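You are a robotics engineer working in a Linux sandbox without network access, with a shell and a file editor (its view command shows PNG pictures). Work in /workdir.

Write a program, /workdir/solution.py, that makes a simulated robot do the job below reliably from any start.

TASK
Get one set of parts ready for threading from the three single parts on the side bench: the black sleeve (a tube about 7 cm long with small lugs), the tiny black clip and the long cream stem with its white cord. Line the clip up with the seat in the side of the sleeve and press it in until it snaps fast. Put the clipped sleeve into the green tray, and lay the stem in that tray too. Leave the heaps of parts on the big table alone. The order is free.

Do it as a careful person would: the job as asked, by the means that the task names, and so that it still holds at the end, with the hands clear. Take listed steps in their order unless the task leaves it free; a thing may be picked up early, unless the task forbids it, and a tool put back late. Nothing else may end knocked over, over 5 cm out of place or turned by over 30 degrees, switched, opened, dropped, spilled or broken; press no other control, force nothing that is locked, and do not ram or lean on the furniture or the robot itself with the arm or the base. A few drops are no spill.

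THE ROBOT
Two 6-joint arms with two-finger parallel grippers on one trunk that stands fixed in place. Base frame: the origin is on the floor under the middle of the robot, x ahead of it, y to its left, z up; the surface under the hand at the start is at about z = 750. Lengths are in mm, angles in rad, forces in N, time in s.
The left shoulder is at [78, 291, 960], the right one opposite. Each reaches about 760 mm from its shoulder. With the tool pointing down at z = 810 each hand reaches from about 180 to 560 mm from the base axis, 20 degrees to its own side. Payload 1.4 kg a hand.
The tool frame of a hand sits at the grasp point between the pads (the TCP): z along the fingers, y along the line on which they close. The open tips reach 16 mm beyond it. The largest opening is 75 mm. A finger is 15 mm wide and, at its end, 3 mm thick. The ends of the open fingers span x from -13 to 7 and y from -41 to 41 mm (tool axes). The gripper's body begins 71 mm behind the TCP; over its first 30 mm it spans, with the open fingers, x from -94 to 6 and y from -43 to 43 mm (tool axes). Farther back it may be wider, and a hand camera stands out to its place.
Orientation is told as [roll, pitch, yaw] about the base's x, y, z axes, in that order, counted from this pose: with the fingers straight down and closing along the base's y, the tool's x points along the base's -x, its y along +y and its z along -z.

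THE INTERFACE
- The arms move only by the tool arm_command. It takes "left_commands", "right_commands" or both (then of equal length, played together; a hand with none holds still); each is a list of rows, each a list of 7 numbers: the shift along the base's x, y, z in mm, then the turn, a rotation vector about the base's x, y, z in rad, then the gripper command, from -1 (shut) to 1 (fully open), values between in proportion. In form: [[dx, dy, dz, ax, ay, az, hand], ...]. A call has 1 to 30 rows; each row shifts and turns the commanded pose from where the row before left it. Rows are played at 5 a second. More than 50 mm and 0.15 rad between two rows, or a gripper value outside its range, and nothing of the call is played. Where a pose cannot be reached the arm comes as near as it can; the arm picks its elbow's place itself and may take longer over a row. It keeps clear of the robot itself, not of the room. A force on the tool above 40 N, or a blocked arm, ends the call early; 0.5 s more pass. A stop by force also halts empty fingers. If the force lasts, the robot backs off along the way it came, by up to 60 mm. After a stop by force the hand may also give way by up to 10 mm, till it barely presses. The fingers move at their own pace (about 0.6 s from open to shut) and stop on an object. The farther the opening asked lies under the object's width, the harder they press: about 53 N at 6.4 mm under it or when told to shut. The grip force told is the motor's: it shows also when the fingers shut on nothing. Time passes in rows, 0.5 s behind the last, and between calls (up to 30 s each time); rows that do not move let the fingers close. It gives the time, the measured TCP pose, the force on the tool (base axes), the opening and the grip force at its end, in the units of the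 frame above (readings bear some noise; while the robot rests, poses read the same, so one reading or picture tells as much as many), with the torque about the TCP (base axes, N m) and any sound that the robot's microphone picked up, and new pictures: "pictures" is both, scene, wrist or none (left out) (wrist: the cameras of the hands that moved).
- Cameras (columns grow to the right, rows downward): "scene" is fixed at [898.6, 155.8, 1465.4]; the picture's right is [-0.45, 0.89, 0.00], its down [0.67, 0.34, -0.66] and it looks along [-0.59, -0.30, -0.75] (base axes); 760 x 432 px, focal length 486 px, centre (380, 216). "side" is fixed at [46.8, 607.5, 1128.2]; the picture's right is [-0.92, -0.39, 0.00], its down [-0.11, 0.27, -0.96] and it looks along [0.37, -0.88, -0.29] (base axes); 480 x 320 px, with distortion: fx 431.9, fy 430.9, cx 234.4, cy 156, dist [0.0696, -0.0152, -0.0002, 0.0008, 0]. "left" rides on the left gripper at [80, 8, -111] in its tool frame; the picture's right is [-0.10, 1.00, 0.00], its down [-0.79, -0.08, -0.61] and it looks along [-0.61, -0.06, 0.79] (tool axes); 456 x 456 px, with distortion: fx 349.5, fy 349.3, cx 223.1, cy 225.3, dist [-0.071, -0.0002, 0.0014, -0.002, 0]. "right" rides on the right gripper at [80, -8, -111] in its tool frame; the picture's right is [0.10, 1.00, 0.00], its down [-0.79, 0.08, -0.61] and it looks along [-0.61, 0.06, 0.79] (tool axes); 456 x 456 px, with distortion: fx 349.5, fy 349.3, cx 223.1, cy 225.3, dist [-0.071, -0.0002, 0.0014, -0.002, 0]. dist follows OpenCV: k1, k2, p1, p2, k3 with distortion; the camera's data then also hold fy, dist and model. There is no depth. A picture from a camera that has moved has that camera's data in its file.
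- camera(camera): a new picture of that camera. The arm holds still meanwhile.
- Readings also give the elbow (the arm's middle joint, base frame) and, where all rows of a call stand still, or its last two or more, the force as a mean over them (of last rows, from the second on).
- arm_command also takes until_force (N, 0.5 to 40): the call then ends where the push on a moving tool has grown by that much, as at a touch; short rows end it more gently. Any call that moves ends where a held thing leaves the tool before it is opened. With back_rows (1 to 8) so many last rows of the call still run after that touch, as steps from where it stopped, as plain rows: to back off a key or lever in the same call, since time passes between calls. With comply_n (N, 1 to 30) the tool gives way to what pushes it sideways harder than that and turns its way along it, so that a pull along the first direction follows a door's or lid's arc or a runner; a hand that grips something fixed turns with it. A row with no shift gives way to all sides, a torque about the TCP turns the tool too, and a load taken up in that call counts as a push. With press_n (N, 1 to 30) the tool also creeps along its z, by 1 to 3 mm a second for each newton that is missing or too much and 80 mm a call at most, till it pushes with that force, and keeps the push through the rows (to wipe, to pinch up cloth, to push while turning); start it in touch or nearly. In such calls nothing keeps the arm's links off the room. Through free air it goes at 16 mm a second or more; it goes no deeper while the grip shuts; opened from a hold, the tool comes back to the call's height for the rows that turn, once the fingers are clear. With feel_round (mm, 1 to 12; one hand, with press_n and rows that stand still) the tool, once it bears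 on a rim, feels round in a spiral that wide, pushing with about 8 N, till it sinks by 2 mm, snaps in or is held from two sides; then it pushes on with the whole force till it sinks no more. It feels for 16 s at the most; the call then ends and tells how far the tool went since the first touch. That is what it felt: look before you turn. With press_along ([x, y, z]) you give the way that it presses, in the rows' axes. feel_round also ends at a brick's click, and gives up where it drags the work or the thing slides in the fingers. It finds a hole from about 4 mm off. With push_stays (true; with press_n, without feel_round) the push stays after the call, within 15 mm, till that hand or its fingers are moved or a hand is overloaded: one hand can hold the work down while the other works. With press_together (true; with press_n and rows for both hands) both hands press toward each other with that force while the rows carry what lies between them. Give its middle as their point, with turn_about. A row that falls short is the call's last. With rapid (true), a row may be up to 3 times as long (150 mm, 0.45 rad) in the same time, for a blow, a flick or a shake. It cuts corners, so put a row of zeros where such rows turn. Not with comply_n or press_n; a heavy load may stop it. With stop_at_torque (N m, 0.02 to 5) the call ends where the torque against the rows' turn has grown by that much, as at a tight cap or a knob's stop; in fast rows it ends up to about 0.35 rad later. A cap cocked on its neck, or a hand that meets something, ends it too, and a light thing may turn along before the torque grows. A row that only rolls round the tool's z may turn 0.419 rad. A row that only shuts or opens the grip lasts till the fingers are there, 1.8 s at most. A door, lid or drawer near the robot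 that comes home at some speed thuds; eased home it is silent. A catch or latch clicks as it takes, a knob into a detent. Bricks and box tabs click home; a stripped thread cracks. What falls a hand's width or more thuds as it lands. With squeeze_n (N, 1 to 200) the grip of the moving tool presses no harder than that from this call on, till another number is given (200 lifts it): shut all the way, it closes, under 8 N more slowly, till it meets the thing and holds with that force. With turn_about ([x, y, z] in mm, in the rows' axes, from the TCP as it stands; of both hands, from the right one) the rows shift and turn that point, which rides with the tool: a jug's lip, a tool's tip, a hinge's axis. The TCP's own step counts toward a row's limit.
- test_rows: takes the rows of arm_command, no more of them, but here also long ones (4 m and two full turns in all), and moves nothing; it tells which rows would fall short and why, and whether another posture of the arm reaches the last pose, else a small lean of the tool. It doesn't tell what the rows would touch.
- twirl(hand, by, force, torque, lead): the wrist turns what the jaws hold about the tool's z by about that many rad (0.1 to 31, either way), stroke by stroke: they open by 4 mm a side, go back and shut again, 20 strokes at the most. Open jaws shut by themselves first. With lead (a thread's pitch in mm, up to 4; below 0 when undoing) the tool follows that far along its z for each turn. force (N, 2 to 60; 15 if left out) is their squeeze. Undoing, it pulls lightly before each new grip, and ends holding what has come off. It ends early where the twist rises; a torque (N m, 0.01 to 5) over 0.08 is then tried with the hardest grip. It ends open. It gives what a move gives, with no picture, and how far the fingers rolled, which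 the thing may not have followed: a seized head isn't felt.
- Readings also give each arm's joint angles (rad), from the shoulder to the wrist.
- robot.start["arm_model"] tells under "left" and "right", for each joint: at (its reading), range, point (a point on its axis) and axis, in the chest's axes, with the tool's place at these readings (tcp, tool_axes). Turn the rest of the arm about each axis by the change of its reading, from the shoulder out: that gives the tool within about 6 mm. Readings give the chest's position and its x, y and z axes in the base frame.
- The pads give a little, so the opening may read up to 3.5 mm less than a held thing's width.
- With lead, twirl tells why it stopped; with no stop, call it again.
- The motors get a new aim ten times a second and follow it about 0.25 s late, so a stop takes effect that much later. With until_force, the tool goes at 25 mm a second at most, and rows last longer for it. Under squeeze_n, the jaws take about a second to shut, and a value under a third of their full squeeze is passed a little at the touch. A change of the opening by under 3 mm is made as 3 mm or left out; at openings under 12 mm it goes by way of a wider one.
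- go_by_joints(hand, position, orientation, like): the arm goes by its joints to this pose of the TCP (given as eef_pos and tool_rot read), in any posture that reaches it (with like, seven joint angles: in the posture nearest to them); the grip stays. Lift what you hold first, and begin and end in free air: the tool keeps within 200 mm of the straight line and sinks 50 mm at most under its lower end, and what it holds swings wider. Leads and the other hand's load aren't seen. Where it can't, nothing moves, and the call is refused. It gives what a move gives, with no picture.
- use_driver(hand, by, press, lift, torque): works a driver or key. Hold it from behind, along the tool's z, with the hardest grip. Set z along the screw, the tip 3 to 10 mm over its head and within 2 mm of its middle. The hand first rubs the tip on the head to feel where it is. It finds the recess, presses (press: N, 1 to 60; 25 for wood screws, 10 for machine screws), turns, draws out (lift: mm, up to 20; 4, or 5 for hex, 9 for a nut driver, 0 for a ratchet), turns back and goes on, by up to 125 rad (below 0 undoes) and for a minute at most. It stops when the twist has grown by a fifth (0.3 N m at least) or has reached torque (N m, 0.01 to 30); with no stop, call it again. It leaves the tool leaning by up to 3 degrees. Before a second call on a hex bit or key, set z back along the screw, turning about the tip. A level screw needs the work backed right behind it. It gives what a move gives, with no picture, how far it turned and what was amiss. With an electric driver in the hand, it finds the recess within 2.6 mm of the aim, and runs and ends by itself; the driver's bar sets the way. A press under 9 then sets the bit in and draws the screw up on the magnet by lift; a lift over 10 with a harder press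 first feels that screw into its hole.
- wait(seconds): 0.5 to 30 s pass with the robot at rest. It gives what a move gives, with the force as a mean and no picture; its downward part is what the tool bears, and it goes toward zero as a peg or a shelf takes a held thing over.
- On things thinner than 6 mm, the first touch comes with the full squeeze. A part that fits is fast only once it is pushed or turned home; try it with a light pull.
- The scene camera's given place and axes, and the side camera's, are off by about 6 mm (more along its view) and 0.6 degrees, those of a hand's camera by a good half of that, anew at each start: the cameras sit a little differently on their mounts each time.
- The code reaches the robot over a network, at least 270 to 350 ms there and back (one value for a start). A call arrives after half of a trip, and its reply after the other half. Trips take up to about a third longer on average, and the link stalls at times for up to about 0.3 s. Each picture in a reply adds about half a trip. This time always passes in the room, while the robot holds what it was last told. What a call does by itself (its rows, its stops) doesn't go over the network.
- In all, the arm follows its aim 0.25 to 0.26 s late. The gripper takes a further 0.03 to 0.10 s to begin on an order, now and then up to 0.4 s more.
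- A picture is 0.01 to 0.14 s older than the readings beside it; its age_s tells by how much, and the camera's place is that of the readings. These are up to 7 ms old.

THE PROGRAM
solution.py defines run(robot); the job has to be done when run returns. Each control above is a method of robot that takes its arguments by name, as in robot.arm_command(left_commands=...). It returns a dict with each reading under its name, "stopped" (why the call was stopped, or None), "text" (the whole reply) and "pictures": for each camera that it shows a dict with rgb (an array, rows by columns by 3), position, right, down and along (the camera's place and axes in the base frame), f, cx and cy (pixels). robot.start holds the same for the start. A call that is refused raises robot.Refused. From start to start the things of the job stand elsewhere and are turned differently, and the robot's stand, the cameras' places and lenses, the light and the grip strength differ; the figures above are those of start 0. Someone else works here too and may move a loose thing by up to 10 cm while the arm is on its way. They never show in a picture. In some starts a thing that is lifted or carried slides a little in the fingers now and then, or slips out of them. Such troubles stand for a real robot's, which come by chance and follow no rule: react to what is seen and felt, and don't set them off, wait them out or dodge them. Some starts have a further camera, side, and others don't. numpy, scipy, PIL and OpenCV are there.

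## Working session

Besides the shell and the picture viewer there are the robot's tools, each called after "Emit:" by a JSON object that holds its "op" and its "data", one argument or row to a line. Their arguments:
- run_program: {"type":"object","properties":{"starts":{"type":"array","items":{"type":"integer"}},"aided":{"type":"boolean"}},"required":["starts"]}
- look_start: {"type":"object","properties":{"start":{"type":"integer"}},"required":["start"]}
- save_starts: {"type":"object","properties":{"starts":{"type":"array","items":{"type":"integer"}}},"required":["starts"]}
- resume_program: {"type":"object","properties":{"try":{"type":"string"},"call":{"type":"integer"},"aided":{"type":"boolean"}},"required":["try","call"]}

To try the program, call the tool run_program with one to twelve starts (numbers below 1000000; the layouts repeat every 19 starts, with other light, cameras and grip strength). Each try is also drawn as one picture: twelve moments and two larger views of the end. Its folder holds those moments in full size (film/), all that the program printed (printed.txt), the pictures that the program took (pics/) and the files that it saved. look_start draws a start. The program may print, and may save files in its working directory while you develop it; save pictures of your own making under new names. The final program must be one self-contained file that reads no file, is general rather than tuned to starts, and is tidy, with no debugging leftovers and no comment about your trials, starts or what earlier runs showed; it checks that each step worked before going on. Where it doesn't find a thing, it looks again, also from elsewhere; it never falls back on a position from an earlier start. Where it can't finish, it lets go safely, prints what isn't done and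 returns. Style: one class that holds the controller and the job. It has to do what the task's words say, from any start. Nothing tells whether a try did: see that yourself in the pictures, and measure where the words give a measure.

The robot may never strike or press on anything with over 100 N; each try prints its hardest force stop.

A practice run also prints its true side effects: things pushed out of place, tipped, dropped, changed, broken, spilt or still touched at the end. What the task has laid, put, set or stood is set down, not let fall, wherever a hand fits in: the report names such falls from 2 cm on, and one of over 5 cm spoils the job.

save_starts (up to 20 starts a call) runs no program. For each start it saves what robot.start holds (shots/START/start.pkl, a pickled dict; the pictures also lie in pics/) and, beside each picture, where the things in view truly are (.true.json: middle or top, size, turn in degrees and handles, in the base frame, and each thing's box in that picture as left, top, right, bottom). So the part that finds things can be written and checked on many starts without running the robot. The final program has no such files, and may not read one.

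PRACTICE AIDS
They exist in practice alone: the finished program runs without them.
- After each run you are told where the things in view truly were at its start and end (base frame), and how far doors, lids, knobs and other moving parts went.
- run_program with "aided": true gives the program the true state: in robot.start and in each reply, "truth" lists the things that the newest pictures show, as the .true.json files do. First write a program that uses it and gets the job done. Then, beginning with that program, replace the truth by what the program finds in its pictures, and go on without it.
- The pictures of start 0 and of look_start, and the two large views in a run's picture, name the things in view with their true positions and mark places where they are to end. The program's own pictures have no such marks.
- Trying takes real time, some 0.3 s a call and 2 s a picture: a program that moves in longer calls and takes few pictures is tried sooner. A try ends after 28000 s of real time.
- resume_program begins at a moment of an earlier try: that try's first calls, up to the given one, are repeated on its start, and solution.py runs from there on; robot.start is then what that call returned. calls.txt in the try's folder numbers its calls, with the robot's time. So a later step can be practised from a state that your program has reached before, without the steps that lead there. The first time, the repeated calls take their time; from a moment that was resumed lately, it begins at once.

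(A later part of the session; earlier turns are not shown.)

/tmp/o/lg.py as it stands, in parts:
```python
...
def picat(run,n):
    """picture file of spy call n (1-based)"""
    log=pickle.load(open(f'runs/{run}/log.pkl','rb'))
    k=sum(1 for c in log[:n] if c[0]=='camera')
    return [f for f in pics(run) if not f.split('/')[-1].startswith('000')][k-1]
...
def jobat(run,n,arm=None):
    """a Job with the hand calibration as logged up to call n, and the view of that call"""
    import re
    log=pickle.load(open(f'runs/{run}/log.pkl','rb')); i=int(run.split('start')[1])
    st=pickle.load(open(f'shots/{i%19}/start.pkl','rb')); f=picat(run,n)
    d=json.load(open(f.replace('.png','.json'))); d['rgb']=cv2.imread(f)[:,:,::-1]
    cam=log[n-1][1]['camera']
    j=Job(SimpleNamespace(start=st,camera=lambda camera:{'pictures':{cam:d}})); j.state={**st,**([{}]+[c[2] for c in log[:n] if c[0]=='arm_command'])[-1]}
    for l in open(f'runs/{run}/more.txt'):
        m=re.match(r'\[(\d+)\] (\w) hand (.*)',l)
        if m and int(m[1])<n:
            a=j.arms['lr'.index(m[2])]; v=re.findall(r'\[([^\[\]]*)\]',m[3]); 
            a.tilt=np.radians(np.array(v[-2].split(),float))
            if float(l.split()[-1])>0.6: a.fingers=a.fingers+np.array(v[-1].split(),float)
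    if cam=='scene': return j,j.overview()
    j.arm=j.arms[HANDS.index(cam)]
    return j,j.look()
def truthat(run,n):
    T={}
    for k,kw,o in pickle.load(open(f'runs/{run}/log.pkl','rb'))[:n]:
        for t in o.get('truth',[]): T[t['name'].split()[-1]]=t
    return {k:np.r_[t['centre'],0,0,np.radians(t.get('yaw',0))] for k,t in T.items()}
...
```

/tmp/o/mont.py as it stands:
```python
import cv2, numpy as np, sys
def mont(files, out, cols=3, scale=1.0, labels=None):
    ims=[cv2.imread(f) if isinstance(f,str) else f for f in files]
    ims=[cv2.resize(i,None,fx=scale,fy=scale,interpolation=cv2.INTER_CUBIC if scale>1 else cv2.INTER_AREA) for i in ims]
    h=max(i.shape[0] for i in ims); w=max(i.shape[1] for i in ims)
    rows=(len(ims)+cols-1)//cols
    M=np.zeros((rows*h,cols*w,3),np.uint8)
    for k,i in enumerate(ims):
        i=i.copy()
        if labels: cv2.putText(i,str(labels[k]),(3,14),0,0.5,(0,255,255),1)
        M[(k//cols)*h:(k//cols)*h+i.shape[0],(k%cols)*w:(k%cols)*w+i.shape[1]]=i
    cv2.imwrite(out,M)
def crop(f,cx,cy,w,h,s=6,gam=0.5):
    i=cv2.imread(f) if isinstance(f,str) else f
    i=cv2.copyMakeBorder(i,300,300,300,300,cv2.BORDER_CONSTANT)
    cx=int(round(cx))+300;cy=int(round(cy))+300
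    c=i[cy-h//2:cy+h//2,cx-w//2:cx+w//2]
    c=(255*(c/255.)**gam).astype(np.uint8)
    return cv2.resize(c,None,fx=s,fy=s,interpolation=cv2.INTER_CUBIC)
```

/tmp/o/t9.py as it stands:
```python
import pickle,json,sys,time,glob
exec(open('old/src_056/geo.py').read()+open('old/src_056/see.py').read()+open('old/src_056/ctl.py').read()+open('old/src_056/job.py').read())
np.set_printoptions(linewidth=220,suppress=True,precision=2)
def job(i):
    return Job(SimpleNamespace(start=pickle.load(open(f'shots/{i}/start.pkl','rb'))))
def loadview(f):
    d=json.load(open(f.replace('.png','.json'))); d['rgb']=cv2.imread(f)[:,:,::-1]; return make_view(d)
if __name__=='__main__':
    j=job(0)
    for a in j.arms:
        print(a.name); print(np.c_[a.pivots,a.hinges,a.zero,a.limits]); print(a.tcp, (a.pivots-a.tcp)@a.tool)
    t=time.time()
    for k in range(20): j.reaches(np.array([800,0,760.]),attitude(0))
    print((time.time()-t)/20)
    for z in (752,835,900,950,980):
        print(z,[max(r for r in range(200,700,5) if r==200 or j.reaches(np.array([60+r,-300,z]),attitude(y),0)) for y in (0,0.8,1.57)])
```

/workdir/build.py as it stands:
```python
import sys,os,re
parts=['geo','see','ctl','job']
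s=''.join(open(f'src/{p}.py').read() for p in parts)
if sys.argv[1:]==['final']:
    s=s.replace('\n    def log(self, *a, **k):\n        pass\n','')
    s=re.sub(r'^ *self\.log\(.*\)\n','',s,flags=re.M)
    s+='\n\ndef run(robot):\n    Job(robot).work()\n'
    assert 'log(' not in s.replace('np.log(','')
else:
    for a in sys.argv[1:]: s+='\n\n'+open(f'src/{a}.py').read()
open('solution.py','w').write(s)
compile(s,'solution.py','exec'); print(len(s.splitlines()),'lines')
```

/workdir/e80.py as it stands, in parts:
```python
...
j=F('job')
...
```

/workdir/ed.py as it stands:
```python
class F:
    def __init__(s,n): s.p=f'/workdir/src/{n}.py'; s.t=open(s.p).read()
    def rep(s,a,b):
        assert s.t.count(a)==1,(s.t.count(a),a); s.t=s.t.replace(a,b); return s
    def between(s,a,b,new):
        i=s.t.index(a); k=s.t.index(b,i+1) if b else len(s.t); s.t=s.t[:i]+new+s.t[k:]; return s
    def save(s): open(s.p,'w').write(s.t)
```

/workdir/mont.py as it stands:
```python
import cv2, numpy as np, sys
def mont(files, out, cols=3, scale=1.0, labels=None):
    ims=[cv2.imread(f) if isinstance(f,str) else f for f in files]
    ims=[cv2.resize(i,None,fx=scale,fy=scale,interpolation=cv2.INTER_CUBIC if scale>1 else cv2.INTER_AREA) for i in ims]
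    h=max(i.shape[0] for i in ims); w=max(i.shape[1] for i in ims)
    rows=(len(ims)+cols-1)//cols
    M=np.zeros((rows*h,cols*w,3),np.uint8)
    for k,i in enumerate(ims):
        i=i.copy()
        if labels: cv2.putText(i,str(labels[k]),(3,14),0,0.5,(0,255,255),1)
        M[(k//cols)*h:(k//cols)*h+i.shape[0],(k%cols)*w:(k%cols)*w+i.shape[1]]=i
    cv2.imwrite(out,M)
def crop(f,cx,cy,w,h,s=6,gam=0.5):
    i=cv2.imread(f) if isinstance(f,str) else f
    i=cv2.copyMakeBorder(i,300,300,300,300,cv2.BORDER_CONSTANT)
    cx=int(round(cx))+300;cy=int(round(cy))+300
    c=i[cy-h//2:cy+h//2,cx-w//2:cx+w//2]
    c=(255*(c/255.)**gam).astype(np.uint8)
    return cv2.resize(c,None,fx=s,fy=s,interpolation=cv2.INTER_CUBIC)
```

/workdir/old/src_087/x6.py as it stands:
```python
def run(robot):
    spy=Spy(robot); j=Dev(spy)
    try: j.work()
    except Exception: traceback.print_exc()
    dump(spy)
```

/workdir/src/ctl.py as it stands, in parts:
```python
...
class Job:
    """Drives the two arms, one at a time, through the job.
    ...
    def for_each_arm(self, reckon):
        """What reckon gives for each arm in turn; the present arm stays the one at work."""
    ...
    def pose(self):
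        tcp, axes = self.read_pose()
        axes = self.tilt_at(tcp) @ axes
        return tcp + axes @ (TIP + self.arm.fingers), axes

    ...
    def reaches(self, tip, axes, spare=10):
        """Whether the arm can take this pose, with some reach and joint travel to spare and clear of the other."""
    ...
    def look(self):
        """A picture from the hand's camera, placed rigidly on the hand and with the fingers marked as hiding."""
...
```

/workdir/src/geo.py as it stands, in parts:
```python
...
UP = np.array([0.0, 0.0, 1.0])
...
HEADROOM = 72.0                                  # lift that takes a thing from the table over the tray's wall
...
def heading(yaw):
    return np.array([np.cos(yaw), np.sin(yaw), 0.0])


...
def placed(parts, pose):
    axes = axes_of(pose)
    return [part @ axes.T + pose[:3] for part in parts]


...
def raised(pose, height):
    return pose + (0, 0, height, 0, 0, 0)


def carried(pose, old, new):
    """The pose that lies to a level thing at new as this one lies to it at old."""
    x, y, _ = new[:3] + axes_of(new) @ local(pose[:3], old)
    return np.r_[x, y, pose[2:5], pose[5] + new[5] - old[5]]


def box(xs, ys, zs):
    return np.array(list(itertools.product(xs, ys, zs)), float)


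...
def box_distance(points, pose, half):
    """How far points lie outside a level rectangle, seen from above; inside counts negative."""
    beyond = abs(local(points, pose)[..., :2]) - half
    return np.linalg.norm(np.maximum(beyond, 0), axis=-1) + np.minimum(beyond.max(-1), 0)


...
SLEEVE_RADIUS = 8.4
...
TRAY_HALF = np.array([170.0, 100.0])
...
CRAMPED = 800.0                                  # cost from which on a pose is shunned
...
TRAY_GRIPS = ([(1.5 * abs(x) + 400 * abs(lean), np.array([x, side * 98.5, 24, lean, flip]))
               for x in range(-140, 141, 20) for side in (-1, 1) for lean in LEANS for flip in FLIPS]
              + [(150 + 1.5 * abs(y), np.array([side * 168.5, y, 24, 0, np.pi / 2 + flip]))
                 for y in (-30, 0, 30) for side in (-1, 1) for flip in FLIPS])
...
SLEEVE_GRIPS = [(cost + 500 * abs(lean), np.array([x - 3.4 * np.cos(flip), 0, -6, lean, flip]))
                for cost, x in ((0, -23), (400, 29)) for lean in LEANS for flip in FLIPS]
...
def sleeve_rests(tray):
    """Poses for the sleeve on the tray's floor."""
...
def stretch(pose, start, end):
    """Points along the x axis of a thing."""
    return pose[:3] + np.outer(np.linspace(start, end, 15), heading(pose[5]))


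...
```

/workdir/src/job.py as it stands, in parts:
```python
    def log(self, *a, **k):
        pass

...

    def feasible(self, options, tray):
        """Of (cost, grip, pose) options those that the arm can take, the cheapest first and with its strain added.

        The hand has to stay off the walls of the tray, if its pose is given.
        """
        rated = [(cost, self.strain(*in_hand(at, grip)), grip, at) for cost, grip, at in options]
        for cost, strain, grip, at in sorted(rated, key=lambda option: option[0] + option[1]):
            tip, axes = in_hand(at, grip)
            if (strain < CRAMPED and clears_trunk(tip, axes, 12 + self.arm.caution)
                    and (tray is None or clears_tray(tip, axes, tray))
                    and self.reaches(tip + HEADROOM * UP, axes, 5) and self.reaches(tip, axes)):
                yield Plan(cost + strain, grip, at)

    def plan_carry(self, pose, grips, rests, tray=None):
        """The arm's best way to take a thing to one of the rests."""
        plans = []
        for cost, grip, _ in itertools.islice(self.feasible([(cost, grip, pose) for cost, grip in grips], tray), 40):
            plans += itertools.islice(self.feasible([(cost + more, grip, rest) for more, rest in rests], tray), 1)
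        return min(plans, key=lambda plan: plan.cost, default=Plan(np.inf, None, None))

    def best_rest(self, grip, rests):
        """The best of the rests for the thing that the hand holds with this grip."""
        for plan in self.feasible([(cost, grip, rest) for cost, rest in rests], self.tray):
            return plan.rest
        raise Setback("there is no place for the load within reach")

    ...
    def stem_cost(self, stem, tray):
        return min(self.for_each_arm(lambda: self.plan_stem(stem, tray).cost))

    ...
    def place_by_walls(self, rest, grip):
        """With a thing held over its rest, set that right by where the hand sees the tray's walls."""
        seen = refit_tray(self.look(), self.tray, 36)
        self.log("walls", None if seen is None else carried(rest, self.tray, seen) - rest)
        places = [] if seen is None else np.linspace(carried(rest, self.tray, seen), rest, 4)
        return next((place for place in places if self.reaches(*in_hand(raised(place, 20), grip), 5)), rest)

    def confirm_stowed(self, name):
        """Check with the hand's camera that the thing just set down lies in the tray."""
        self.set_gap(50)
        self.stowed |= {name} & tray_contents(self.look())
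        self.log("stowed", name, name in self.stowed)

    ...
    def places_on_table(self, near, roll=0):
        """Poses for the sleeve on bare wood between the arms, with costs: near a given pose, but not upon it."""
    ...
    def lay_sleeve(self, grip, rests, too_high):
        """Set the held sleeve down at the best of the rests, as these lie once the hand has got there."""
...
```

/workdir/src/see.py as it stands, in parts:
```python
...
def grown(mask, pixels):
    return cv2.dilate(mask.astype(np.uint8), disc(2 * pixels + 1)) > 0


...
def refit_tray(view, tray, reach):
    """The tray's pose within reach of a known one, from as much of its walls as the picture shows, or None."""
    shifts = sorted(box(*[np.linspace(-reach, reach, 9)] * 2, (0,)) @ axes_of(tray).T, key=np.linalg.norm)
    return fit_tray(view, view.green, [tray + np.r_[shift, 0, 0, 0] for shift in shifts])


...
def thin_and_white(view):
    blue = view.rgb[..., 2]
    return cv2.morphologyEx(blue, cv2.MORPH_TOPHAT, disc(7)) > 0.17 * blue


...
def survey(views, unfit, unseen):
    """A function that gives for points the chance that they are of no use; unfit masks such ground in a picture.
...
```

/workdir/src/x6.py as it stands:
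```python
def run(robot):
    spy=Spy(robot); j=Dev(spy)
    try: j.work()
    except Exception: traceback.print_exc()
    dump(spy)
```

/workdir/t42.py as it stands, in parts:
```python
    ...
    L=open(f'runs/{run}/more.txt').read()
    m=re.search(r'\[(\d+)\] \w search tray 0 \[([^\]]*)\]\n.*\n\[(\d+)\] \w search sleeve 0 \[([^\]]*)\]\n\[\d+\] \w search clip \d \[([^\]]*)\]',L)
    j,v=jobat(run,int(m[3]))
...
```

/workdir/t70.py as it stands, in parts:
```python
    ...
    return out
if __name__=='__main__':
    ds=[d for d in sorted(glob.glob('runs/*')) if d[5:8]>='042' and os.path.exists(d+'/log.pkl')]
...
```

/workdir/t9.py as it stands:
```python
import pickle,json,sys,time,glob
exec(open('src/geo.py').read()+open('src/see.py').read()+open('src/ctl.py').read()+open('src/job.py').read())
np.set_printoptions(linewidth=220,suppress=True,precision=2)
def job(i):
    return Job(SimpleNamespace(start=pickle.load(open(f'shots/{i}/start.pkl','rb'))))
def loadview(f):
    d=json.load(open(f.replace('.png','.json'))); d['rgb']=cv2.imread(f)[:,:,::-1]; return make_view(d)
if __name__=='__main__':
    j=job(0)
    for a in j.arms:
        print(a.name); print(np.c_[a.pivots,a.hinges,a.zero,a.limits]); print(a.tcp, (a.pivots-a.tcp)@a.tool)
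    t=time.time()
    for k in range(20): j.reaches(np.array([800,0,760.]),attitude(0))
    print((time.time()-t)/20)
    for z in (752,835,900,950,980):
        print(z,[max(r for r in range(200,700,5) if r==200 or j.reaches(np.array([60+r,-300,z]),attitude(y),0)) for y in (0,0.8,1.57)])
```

```bash
cd /workdir && cat > t76.py <<'EOF'
from lg import *
import re,os
from multiprocessing import Pool
src=open('src/job.py').read(); i=src.index('    def feasible('); k=src.index('    def plan_carry(')
import textwrap
def variant(sp):
    ns=dict(globals()); exec(textwrap.dedent(src[i:k]).replace('HEADROOM * UP, axes, 5)',f'HEADROOM * UP, axes, {sp})'),ns); return ns['feasible']
def one(d):
    run=d[5:]; L=open(d+'/more.txt').read().split('\n'); out={}
    ev=[(int(m[1]),m[2]) for l in L if (m:=re.match(r'\[(\d+)\] \w (search sleeve 0|search stem 0|stowed stem True|stowed sleeve True|left .*)',l))]
    try:
        n=[n for n,t in ev if t=='search sleeve 0'][-1]; j,v=jobat(run,n); T=truthat(run,n)
        j.views=[v]; j.tray=T['tray']+(0,0,0,0,0,np.pi/2); j.tray[2]=750
        t=refit_tray(v,j.tray,36); 
        if t is not None: v.eye=v.eye+(j.tray-t)[:3]
        stem=T['stem']; pts=stretch(stem,-115,125); sleeve=T['sleeve']; rests=[]
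        taken = survey(j.views, lambda view: grown(~view.green | thin_and_white(view), 2), 1)
        around = box(range(-40, 41, 5), range(-20, 21, 5), (-SLEEVE_RADIUS,))
        for cost, rest in sleeve_rests(j.tray):
            cost += 40 * max(25 - box_distance(pts, rest, (36, 20)).min(), 0)
            rests.append((cost + 6000 * taken(placed([around], rest)[0]).mean(), rest))
        rests+=j.places_on_table(j.tray)
        for sp in (5,12):
            Job.feasible=variant(sp)
            P=j.for_each_arm(lambda:j.plan_carry(sleeve,SLEEVE_GRIPS,rests,j.tray)); p=min(P,key=lambda p:p.cost)
            out['sleeve',sp]=(p.cost,p.rest is not None and box_distance(p.rest[:3],j.tray,TRAY_HALF)<0)
        n=[n for n,t in ev if t=='search stem 0'][-1]; j,v=jobat(run,n); T=truthat(run,n); j.tray=T['tray']+(0,0,0,0,0,np.pi/2); j.tray[2]=750
        st=T['stem']-np.r_[112*heading(T['stem'][5]),0,0,0]
        home=truthat(run,4)['tray']+(0,0,0,0,0,np.pi/2); home[2]=750
        for sp in (5,12):
            Job.feasible=variant(sp)
            out['stem',sp]=(j.stem_cost(st,j.tray),True)
            out['tray',sp]=(min(j.for_each_arm(lambda:j.plan_carry(home,TRAY_GRIPS,[(0,j.tray)]).cost)),True)
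    except Exception as e: return run,repr(e)
    return run,out
if __name__=='__main__':
    ds=[d for d in sorted(glob.glob('runs/*')) if '077'<=d[5:8]<='083' and d[5:8]!='082' and os.path.exists(d+'/log.pkl')]
    R=Pool(2).map(one,ds)
    print([r for r in R if isinstance(r[1],str)]); R=[r for r in R if not isinstance(r[1],str)]
    for name in ('sleeve','stem','tray'):
        d=np.array([o[name,12][0]-o[name,5][0] for r,o in R]); print(name,len(d),'changed',(d>1).sum(),'inf',sum(np.isinf(o[name,5][0]) for r,o in R),sum(np.isinf(o[name,12][0]) for r,o in R),'relay',sum(not o[name,5][1] for r,o in R),sum(not o[name,12][1] for r,o in R))
        print([(r,round(o[name,5][0]),np.round(o[name,12][0])) for r,o in R if o[name,12][0]-o[name,5][0]>1])
EOF
time OMP_NUM_THREADS=1 python3 t76.py 2>&1 | tail -12
```

```text
[('077_start314', "IndexError('list index out of range')"), ('078_start314', "IndexError('list index out of range')"), ('079_start329', "IndexError('list index out of range')")]
sleeve 69 changed 1 inf 0 0 relay 0 0
[('079_start328', 1394, np.float64(1427.0))]
stem 69 changed 0 inf 0 0 relay 0 0
[]
tray 69 changed 0 inf 0 0 relay 0 0
[]
real	3m9.501s
user	6m9.582s
sys	0m0.768s
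```

```bash
cd /workdir && cat > t77.py <<'EOF'
from lg import *
import re,os
rows=[]
for d in sorted(glob.glob('runs/*')):
    if not('068'<=d[5:8]<='085') or not os.path.exists(d+'/log.pkl'): continue
    run=d[5:]; load=None
    for l in open(d+'/more.txt'):
        m=re.match(r'\[(\d+)\] (\w) (.*)',l)
        if not m: continue
        if m[3].startswith('clasp'): load=m[3].split()[1]
        if m[3].startswith('walls ['):
            c=np.array(re.findall(r'\[([^\[\]]*)\]',m[3])[0].split(),float)
            j,v=jobat(run,int(m[1])); tip,axes=j.pose()
            def frac(h,sp): return next((f for f in (1,2/3,1/3) if j.reaches(tip+f*c[:3]+(h-55)*UP,axes,sp)),0)
            rows.append((run,load,c[:2],frac(20,5),frac(72,8),frac(72,12)))
print(len(rows))
for r in rows:
    if min(r[3:])<1: print(r[0],r[1],r[2],np.round(r[3:],2))
EOF
python3 t77.py
```

```text
347
071_start270 sleeve [  7.6 -15.4] [1.   0.33 0.  ]
075_start289 sleeve [ 18.1 -20.3] [0.67 0.33 0.  ]
075_start290 sleeve [16.9 -5.1] [1.   1.   0.67]
076_start289 sleeve [ 18.  -18.9] [1.   0.67 0.33]
077_start306 sleeve [ 7.5 -4.7] [1.   0.67 0.  ]
077_start312 sleeve [  7.1 -24.2] [1.   1.   0.67]
077_start316 sleeve [  5.2 -13.7] [1.   1.   0.67]
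078_start325 sleeve [  4.5 -21.2] [1.   1.   0.67]
079_start327 sleeve [  7.9 -22.1] [1.   0.67 0.67]
079_start328 sleeve [9.3 9.6] [0.33 0.   0.  ]
079_start331 sleeve [  0.4 -22.2] [1.   1.   0.67]
080_start346 sleeve [  3.3 -16.9] [0.67 0.   0.  ]
080_start347 sleeve [-3.4 -6. ] [1 1 0]
081_start359 sleeve [-5.2 -4.6] [1 1 0]
082_start335 sleeve [ 6.1 -6.3] [1 0 0]
083_start376 sleeve [  3.8 -57.6] [1.   0.67 0.67]
```

```bash
cd /workdir && cat > e84.py <<'EOF'
from ed import F
j=F('job')
j.rep('self.reaches(tip + HEADROOM * UP, axes, 5) and','self.reaches(tip + HEADROOM * UP, axes, 12) and')
j.between('    def place_by_walls(self, rest, grip):','    def confirm_stowed(self, name):','''    def place_by_walls(self, rest, grip, others=()):
        """With a thing held over its rest, set that right by where the hand sees the tray's walls.

        Should it then lie too far off, the best of the other rests in the tray is taken.
        """
        seen = refit_tray(self.look(), self.tray, 36)
        self.log("walls", None if seen is None else carried(rest, self.tray, seen) - rest)
        if seen is None:
            return rest
        options = [(cost, grip, carried(at, self.tray, seen)) for cost, at in [(-CRAMPED, rest), *others]
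                   if lies_in(at, self.tray)]
        self.log("other rest", next((plan.rest - options[0][2] for plan in self.feasible(options, seen)), None))
        return next((plan.rest for plan in self.feasible(options, seen)), rest)

''')
j.rep('self.lay_sleeve(grip, rests, too_high)','self.lay_sleeve(grip, [(cost, raised(rest, too_high)) for cost, rest in rests])')
j.rep('def lay_sleeve(self, grip, rests, too_high):','def lay_sleeve(self, grip, rests):')
j.rep('tray, rest = self.tray, raised(self.best_rest(grip, rests), too_high)','tray, rest = self.tray, self.best_rest(grip, rests)')
j.rep('place = self.place_by_walls(rest, grip) if box_distance(rest[:3], tray, TRAY_HALF) < 0 else rest','place = self.place_by_walls(rest, grip, rests) if lies_in(rest, tray) else rest')
j.rep('[(-CRAMPED, raised(rest, -too_high))] + rests','[(-CRAMPED, rest)] + rests')
j.save()
g=F('geo')
g.rep('def stem_rests(tray):','''def lies_in(pose, tray):
    return box_distance(pose[:3], tray, TRAY_HALF) < 0


def stem_rests(tray):''')
g.rep('for cost, rest in rests if box_distance(rest[:3], old, TRAY_HALF) < 0]','for cost, rest in rests if lies_in(rest, old)]')
g.save()
EOF
python3 e84.py && sed -i 's/spy=Spy(robot); j=Dev(spy)$/spy=Spy(robot); j=Dev(spy); j.shown=("other rest",)/' src/x6.py && python3 build.py dev x6 && grep -n "def lay_sleeve" -B6 -A14 src/job.py
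```

```text
1625 lines
557-            raise Setback("the sleeve has gone from its place")
558-        self.descend(*in_hand(seen * (1, 1, 1, 0, 0, 1), grip), tolerance=3)
559-        too_high = self.take_from_table("sleeve", 11, 24)
560-        self.rise(25)
561-        self.lay_sleeve(grip, [(cost, raised(rest, too_high)) for cost, rest in rests])
562-
563:    def lay_sleeve(self, grip, rests):
564-        """Set the held sleeve down at the best of the rests, as these lie once the hand has got there."""
565-        for _ in range(3):
566-            tray, rest = self.tray, self.best_rest(grip, rests)
567-            tip, axes = in_hand(rest, grip)
568-            self.travel(tip + 55 * UP, axes, tip[2] + HEADROOM)
569-            if not self.tray_has_moved():
570-                place = self.place_by_walls(rest, grip, rests) if lies_in(rest, tray) else rest
571-                self.move(*in_hand(raised(place, 55), grip), step=12)
572-                return self.set_down(*in_hand(place, grip), 32)
573-            rests = rests_after_shift([(-CRAMPED, rest)] + rests, tray, self.tray)
574-        raise Setback("the tray does not stay in its place")
575-
576-    # ------------------------------------------------------------ the job
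577-
```

Emit:
{"op": "run_program", "data": {
  "starts": [1030,289,346,270,328,290,306,325,331,1031,376,359],
  "aided": true
}}

```text
start 1030: the program ran to its end; ended at 321 s after 208 calls; force stops 0; side effects: none; picture: runs/092_start1030/film.png
truly, at the start (base frame, mm): spare black sleeve middle [432.0, 133.0, 758.0], turned 14.0 degrees; green tray middle [575.0, -123.0, 776.0], turned 2.0 degrees; spare stem middle [439.0, -24.0, 754.0], turned 10.0 degrees; stem's tied cord middle [339.0, -141.0, 752.0]; loose clip middle [330.0, 120.0, 752.0], turned 180.0 degrees
truly, at the end (base frame, mm): spare black sleeve middle [607.0, -49.0, 762.0], turned 94.0 degrees; green tray middle [579.0, -129.0, 772.0], turned 1.0 degrees; spare stem middle [552.0, -111.0, 759.0], turned 90.0 degrees
truly, parts that move: white tip turns from 0 (shut) to 90 (open) degrees: -1.2 at the start, -90 to -1.2 on the way, -1.2 at the end
[60] r other rest [0. 0. 0. 0. 0. 0.]
  [160] heard: snap
[193] r other rest [0. 0. 0. 0. 0. 0.]
Done.

start 289: the program ran to its end; ended at 244 s after 162 calls; force stops 0; side effects: none; picture: runs/092_start289/film.png
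truly, at the start (base frame, mm): spare black sleeve middle [432.0, 133.0, 758.0], turned 14.0 degrees; green tray middle [575.0, -123.0, 776.0], turned 2.0 degrees; spare stem middle [439.0, -24.0, 754.0], turned 10.0 degrees; stem's tied cord middle [339.0, -141.0, 752.0]; loose clip middle [330.0, 120.0, 752.0], turned 180.0 degrees
truly, at the end (base frame, mm): spare black sleeve middle [586.0, -117.0, 762.0], turned 96.0 degrees; green tray middle [564.0, -201.0, 772.0], turned 1.0 degrees; spare stem middle [534.0, -201.0, 759.0], turned 90.0 degrees; stem's tied cord middle [580.0, -285.0, 756.0]
truly, parts that move: white tip turns from 0 (shut) to 90 (open) degrees: -1.2 at the start, -81.6 to -1.2 on the way, -1.2 at the end
  [5] MOVED tray [575.0, -123.0, 776.0] [574.0, -135.0, 776.0]
  [6] MOVED tray [574.0, -135.0, 776.0] [567.0, -200.0, 774.0]
Setback: the tray has been moved.
   at [13]
[44] r other rest [0. 0. 0. 0. 0. 0.]
  [122] heard: snap
[147] r other rest [0. 0. 0. 0. 0. 0.]
Done.

start 346: the program ran to its end; ended at 310 s after 210 calls; force stops 0; side effects: none; picture: runs/092_start346/film.png
truly, at the start (base frame, mm): spare black sleeve middle [432.0, 133.0, 758.0], turned 14.0 degrees; green tray middle [575.0, -123.0, 776.0], turned 2.0 degrees; spare stem middle [439.0, -24.0, 754.0], turned 10.0 degrees; loose clip middle [330.0, 120.0, 752.0], turned 180.0 degrees; stem's tied cord middle [339.0, -141.0, 752.0]
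truly, at the end (base frame, mm): spare black sleeve middle [606.0, -50.0, 762.0], turned -89.0 degrees; green tray middle [576.0, -130.0, 772.0], turned 1.0 degrees; spare stem middle [550.0, -118.0, 759.0], turned 91.0 degrees; stem's tied cord middle [602.0, -211.0, 756.0]
truly, parts that move: white tip turns from 0 (shut) to 90 (open) degrees: -1.2 at the start, -89.6 to -1.2 on the way, -1.2 at the end
[64] r other rest [0. 0. 0. 0. 0. 0.]
  [171] heard: snap
[196] l other rest [0. 0. 0. 0. 0. 0.]
Done.

start 270: the program ran to its end; ended at 308 s after 209 calls; force stops 0; side effects: none; picture: runs/092_start270/film.png
truly, at the start (base frame, mm): spare black sleeve middle [432.0, 133.0, 758.0], turned 14.0 degrees; green tray middle [575.0, -123.0, 776.0], turned 2.0 degrees; spare stem middle [439.0, -24.0, 754.0], turned 10.0 degrees; loose clip middle [330.0, 120.0, 752.0], turned 180.0 degrees; stem's tied cord middle [339.0, -141.0, 752.0]
truly, at the end (base frame, mm): spare black sleeve middle [610.0, -78.0, 762.0], turned 91.0 degrees; green tray middle [576.0, -128.0, 772.0], turned 0.0 degrees; spare stem middle [547.0, -141.0, 759.0], turned 88.0 degrees; stem's tied cord middle [593.0, -229.0, 756.0]
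truly, parts that move: white tip turns from 0 (shut) to 90 (open) degrees: -1.2 at the start, -87.1 to -1.2 on the way, -1.2 at the end
[63] r other rest [0. 0. 0. 0. 0. 0.]
  [164] heard: snap
Done.

start 328: the program ran to its end; ended at 359 s after 227 calls; force stops 0; side effects: none; picture: runs/092_start328/film.png
truly, at the start (base frame, mm): spare black sleeve middle [394.0, 142.0, 758.0], turned -62.0 degrees; green tray middle [525.0, -173.0, 776.0], turned 2.0 degrees; spare stem middle [389.0, -74.0, 754.0], turned 10.0 degrees; loose clip middle [280.0, 70.0, 752.0], turned 180.0 degrees; stem's tied cord middle [289.0, -191.0, 752.0]
truly, at the end (base frame, mm): spare black sleeve middle [579.0, -111.0, 762.0], turned -94.0 degrees; green tray middle [525.0, -176.0, 772.0], turned 1.0 degrees; spare stem middle [496.0, -193.0, 759.0], turned 91.0 degrees; stem's tied cord middle [548.0, -269.0, 756.0]; white tip middle [494.0, -79.0, 757.0], turned to -1.2 degrees (shut 0.0, open 90.0)
truly, parts that move: white tip turns from 0 (shut) to 90 (open) degrees: -1.2 at the start, -80.5 to -1.2 on the way, -1.2 at the end
[62] r other rest [0. 0. 0. 0. 0. 0.]
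  [182] heard: snap
[213] l other rest [0. 0. 0. 0. 0. 0.]
Done.

start 290: the program ran to its end; ended at 328 s after 220 calls; force stops 0; side effects: none; picture: runs/092_start290/film.png
truly, at the start (base frame, mm): spare black sleeve middle [394.0, 142.0, 758.0], turned -62.0 degrees; green tray middle [525.0, -173.0, 776.0], turned 2.0 degrees; spare stem middle [389.0, -74.0, 754.0], turned 10.0 degrees; stem's tied cord middle [289.0, -191.0, 752.0]; loose clip middle [280.0, 70.0, 752.0], turned 180.0 degrees
truly, at the end (base frame, mm): spare black sleeve middle [567.0, -107.0, 762.0], turned -92.0 degrees; green tray middle [529.0, -181.0, 772.0], turned 1.0 degrees; spare stem middle [494.0, -186.0, 759.0], turned 89.0 degrees; stem's tied cord middle [539.0, -271.0, 756.0]; white tip middle [496.0, -72.0, 757.0], turned to -1.2 degrees (shut 0.0, open 90.0); loose clip middle [567.0, -109.0, 771.0], turned 89.0 degrees
truly, parts that move: white tip turns from 0 (shut) to 90 (open) degrees: -1.2 at the start, -79.8 to -1.2 on the way, -1.2 at the end
[60] r other rest [0. 0. 0. 0. 0. 0.]
  [167] heard: snap
Setback: the sleeve is out of reach.
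   at [182]
[206] l other rest None
Done.

start 306: the program ran to its end; ended at 305 s after 202 calls; force stops 0; side effects: none; picture: runs/092_start306/film.png
truly, at the start (base frame, mm): spare black sleeve middle [418.0, 144.0, 758.0], turned -70.0 degrees; green tray middle [525.0, -123.0, 776.0], turned 2.0 degrees; spare stem middle [389.0, -24.0, 754.0], turned 10.0 degrees; stem's tied cord middle [289.0, -141.0, 752.0]; loose clip middle [280.0, 120.0, 752.0], turned 180.0 degrees
truly, at the end (base frame, mm): spare black sleeve middle [579.0, -72.0, 762.0], turned -92.0 degrees; green tray middle [524.0, -137.0, 772.0], turned 1.0 degrees; spare stem middle [491.0, -153.0, 759.0], turned 90.0 degrees; stem's tied cord middle [538.0, -199.0, 756.0]; white tip middle [492.0, -39.0, 757.0], turned to -1.2 degrees (shut 0.0, open 90.0)
truly, parts that move: white tip turns from 0 (shut) to 90 (open) degrees: -1.2 at the start, -89.1 to -1.2 on the way, -1.2 at the end
[60] r other rest [0. 0. 0. 0. 0. 0.]
  [164] heard: snap
[189] l other rest [0. 0. 0. 0. 0. 0.]
Done.

start 325: the program ran to its end; ended at 311 s after 203 calls; force stops 0; side effects: none; picture: runs/092_start325/film.png
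truly, at the start (base frame, mm): spare black sleeve middle [418.0, 144.0, 758.0], turned -70.0 degrees; green tray middle [525.0, -123.0, 776.0], turned 2.0 degrees; spare stem middle [389.0, -24.0, 754.0], turned 10.0 degrees; stem's tied cord middle [289.0, -141.0, 752.0]; loose clip middle [280.0, 120.0, 752.0], turned 180.0 degrees
truly, at the end (base frame, mm): spare black sleeve middle [578.0, -58.0, 762.0], turned -91.0 degrees; green tray middle [525.0, -128.0, 772.0], turned 2.0 degrees; spare stem middle [512.0, -134.0, 758.0], turned 99.0 degrees; stem's tied cord middle [556.0, -207.0, 756.0]
truly, parts that move: white tip turns from 0 (shut) to 90 (open) degrees: -1.2 at the start, -90 to 1.9 on the way, 1.9 at the end
[57] r other rest [0. 0. 0. 0. 0. 0.]
  [164] heard: snap
[190] l other rest [0. 0. 0. 0. 0. 0.]
Done.

start 331: the program ran to its end; ended at 362 s after 227 calls; force stops 0; side effects: none; picture: runs/092_start331/film.png
truly, at the start (base frame, mm): spare black sleeve middle [400.0, 204.0, 758.0], turned 168.0 degrees; green tray middle [575.0, -73.0, 776.0], turned 2.0 degrees; spare stem middle [439.0, 26.0, 754.0], turned 10.0 degrees; stem's tied cord middle [339.0, -91.0, 752.0]; loose clip middle [330.0, 170.0, 752.0], turned 180.0 degrees
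truly, at the end (base frame, mm): spare black sleeve middle [577.0, -101.0, 767.0], turned -179.0 degrees; green tray middle [575.0, -85.0, 772.0], turned 0.0 degrees; spare stem middle [556.0, -88.0, 759.0], turned 89.0 degrees
truly, parts that move: white tip turns from 0 (shut) to 90 (open) degrees: -1.2 at the start, -85.8 to -0.8 on the way, -1.2 at the end
  [24] stopped in row 7 (right hand): the held thing left the tool; the commanded pose is now the measured one
Setback: stopped in row 7 (right hand): the held thing left the tool; the commanded pose is now the measured one.
   at [24]
[80] r other rest [0. 0. 0. 0. 0. 0.]
  [189] heard: snap
[214] l other rest [-59.  -53.1   0.    1.    0.    1.6]
Done.

start 1031: the program ran to its end; ended at 323 s after 211 calls; force stops 0; side effects: none; picture: runs/092_start1031/film.png
truly, at the start (base frame, mm): spare black sleeve middle [394.0, 142.0, 758.0], turned -62.0 degrees; green tray middle [525.0, -173.0, 776.0], turned 2.0 degrees; spare stem middle [389.0, -74.0, 754.0], turned 10.0 degrees; loose clip middle [280.0, 70.0, 752.0], turned 180.0 degrees; stem's tied cord middle [289.0, -191.0, 752.0]
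truly, at the end (base frame, mm): spare black sleeve middle [515.0, -192.0, 762.0], turned 91.0 degrees; green tray middle [494.0, -268.0, 772.0], turned 2.0 degrees; spare stem middle [462.0, -311.0, 759.0], turned -90.0 degrees; stem's tied cord middle [444.0, -220.0, 756.0]; loose clip middle [515.0, -190.0, 771.0], turned -91.0 degrees
truly, parts that move: white tip turns from 0 (shut) to 90 (open) degrees: -1.2 at the start, -73.2 to -1.2 on the way, -1.2 at the end
  [5] MOVED tray [525.0, -173.0, 776.0] [500.0, -260.0, 772.0]
Setback: the tray has been moved.
   at [13]
[39] r other rest [0. 0. 0. 0. 0. 0.]
  [117] heard: snap
Setback: the sleeve is out of reach.
   at [132]
Setback: the sleeve is out of reach.
   at [140]
[196] r other rest [0. 0. 0. 0. 0. 0.]
Done.

start 376: the program ran to its end; ended at 352 s after 234 calls; force stops 0; side effects: none; picture: runs/092_start376/film.png
truly, at the start (base frame, mm): spare black sleeve middle [439.0, 100.0, 758.0], turned 50.0 degrees; green tray middle [525.0, -123.0, 776.0], turned 2.0 degrees; spare stem middle [389.0, -24.0, 754.0], turned 10.0 degrees; stem's tied cord middle [289.0, -141.0, 752.0]; loose clip middle [280.0, 120.0, 752.0], turned 180.0 degrees
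truly, at the end (base frame, mm): spare black sleeve middle [559.0, -92.0, 762.0], turned 94.0 degrees; green tray middle [526.0, -132.0, 772.0], turned 1.0 degrees; spare stem middle [493.0, -118.0, 759.0], turned 89.0 degrees; stem's tied cord middle [537.0, -206.0, 756.0]; loose clip middle [559.0, -90.0, 771.0], turned -85.0 degrees
truly, parts that move: white tip turns from 0 (shut) to 90 (open) degrees: -1.2 at the start, -85.1 to -1.2 on the way, -1.2 at the end
  [22] stopped in row 7 (right hand): the held thing left the tool; the commanded pose is now the measured one
Setback: stopped in row 7 (right hand): the held thing left the tool; the commanded pose is now the measured one.
   at [22]
[78] r other rest [0. 0. 0. 0. 0. 0.]
  [187] heard: snap
[221] l other rest [0. 0. 0. 0. 0. 0.]
Done.

start 359: the program ran to its end; ended at 313 s after 207 calls; force stops 0; side effects: none; picture: runs/092_start359/film.png
truly, at the start (base frame, mm): spare black sleeve middle [316.0, -96.0, 758.0], turned 17.0 degrees; green tray middle [623.0, 125.0, 776.0], turned 92.0 degrees; spare stem middle [524.0, -11.0, 754.0], turned 100.0 degrees; loose clip middle [380.0, -120.0, 752.0], turned -90.0 degrees; stem's tied cord middle [641.0, -111.0, 752.0]
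truly, at the end (base frame, mm): spare black sleeve middle [547.0, 108.0, 762.0], turned 3.0 degrees; green tray middle [622.0, 132.0, 772.0], turned 92.0 degrees; spare stem middle [625.0, 154.0, 759.0], turned 180.0 degrees; white tip middle [511.0, 154.0, 757.0], turned to -1.2 degrees (shut 0.0, open 90.0); loose clip middle [549.0, 108.0, 771.0], turned -178.0 degrees
truly, parts that move: white tip turns from 0 (shut) to 90 (open) degrees: -1.2 at the start, -68.3 to 0.8 on the way, -1.2 at the end
[57] l other rest [0. 0. 0. 0. 0. 0.]
  [161] heard: snap
[193] l other rest [0. 0. 0. 0. 0. 0.]
Done.
```

```bash
cd /workdir && ls && wc -l src/*.py && grep -n "def place_by_walls" -A70 src/job.py
```

```text
a10.py
a11.py
a12.py
a13.py
a14.py
a2.py
a3.py
a4.py
a5.py
a6.py
a8.py
a8b.py
a9.py
build.py
clips.py
clips2.py
cordset.pkl
e1.py
e10.py
e11.py
e12.py
e13.py
e14.py
e15.py
e16.py
e17.py
e18.py
e2.py
e3.py
e4.py
e5.py
e6.py
e7.py
e70.py
e71.py
e72.py
e73.py
e74.py
e75.py
e76.py
e77.py
e78.py
e79.py
e8.py
e80.py
e81.py
e82.py
e83.py
e84.py
e9.py
ed.py
ends.py
fit0.py
lay.pkl
lg.py
lib0.py
look0.py
mkres.py
mkset.py
mod0.py
mont.py
old
pics
prof.pkl
q1.py
q2.py
q3.py
q4.py
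q5.py
q6.py
q7.py
q8.py
roll.pkl
runs
set.pkl
setx.sh
shots
solution.py
src
st0.py
start0
t1.py
t10.py
t11.py
t12.py
t13.py
t14.py
t15.py
t16.py
t17.py
t18.py
t19.py
t2.py
t20.py
t21.py
t22.py
t23.py
t24.py
t25.py
t26.py
t27.py
t28.py
t29.py
t3.py
t30.py
t31.py
t4.py
t40.py
t41.py
t42.py
t43.py
t44.py
t45.py
t46.py
t47.py
t48.py
t49.py
t5.py
t50.py
t51.py
t52.py
t53.py
t54.py
t55.py
t56.py
t57.py
t58.py
t59.py
t6.py
t60.py
t61.py
t62.py
t63.py
t64.py
t65.py
t66.py
t67.py
t68.py
t69.py
t7.py
t70.py
t71.py
t72.py
t73.py
t74.py
t75.py
t76.py
t77.py
t8.py
t9.py
v
  291 src/ctl.py
   50 src/dev.py
  252 src/geo.py
  623 src/job.py
   11 src/res.py
  400 src/see.py
   15 src/x1.py
   16 src/x10.py
    5 src/x11.py
   11 src/x12.py
   30 src/x13.py
    6 src/x14.py
    6 src/x15.py
   22 src/x2.py
   26 src/x3.py
   25 src/x4.py
   15 src/x5.py
    5 src/x6.py
   15 src/x7.py
   17 src/x8.py
   19 src/x9.py
 1860 total
340:    def place_by_walls(self, rest, grip, others=()):
341-        """With a thing held over its rest, set that right by where the hand sees the tray's walls.
342-
343-        Should it then lie too far off, the best of the other rests in the tray is taken.
344-        """
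345-        seen = refit_tray(self.look(), self.tray, 36)
346-        self.log("walls", None if seen is None else carried(rest, self.tray, seen) - rest)
347-        if seen is None:
348-            return rest
349-        options = [(cost, grip, carried(at, self.tray, seen)) for cost, at in [(-CRAMPED, rest), *others]
350-                   if lies_in(at, self.tray)]
351-        self.log("other rest", next((plan.rest - options[0][2] for plan in self.feasible(options, seen)), None))
352-        return next((plan.rest for plan in self.feasible(options, seen)), rest)
353-
354-    def confirm_stowed(self, name):
355-        """Check with the hand's camera that the thing just set down lies in the tray."""
356-        self.set_gap(50)
357-        self.stowed |= {name} & tray_contents(self.look())
358-        self.log("stowed", name, name in self.stowed)
359-
360-    def return_tray(self):
361-        self.carry_tray([(40 * short, self.tray_home - (short, 0, 0, 0, 0, 0)) for short in (0, 15)], "tray")
362-
363-    # ------------------------------------------------------------ clip and sleeve
364-
365-    def come_over(self, name, pose, travel_height=CRUISE):
366-        """Bring the fingertips over the sleeve or the clip and along it; gives its pose from there.
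367-
368-        Fingers that hold something keep a little to the side, so that they do not hide it.
369-        """
370-        for _ in range(3):
371-            axes = self.grip_for(pose)[1]
372-            if axes is None:
373-                raise OutOfReach(f"the {name} is out of reach")
374-            above = pose[:3] + 32 * UP - 8 * axes[:, 0]
375-            aside = (22 if self.holds() else 0) * axes[:, 1]
376-            tips = sorted((above + aside, above - aside), key=lambda tip: -box_distance(tip, self.tray, TRAY_HALF))
377-            self.travel(next((tip for tip in tips if self.reaches(tip, axes, 5)), above), axes, travel_height)
378-            expected, pose = pose, self.recognise(self.look(), name, pose)
379-            if np.linalg.norm(pose[:2] - expected[:2]) < 20 and abs(wrap(pose[5] - expected[5], np.pi)) < 0.3:
380-                return pose
381-        raise Setback(f"the {name} does not stay in its place")
382-
383-    def pick_clip(self, clip):
384-        """Grip the clip a little above its foot; gives how far that stands out of the fingers."""
385-        clip = self.come_over("clip", clip)
386-        self.set_gap(20)
387-        self.move(clip[:3] + 9 * UP, self.along(clip), step=6)
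388-        view = self.look()
389-        clip = self.track(view, "clip", clip)
390-        upright = self.along(clip)
391-        self.stroke(clip[:3] + 5 * UP - self.pose()[0], upright)
392-        self.arm.lead = self.lead()
393-        self.touch_down(TABLE)
394-        table = self.pose()[0][2]
395-        self.log("table", table)
396-        clip[:3] = on_plane(view, project(view, clip[:3]), table + CLIP_HEIGHT / 2)[0]
397-        shift, on_table = (CLIP_FOOT + 0.5) * UP, 0
398-        for _ in range(14):
399-            self.stroke(shift, upright)
400-            clip = self.track(self.look(), "clip", clip)
401-            tip, axes = self.pose()
402-            error = tip - np.r_[clip[:2], table + CLIP_FOOT]
403-            self.log("pick", error @ axes * (1, 1, -1), np.degrees(turn_between(axes, self.along(clip))))
404-            if (abs(error @ axes) < (1.8, 2.5, 0.6)).all():
405-                break
406-            on_table = on_table + 1 if error[2] < -CLIP_FOOT / 2 else 0
407-            shift = -0.7 * error + 2 * UP * (on_table > 1)
408-        else:
409-            raise Setback("the fingers would not settle at the clip")
410-        self.ease(0.3)
```

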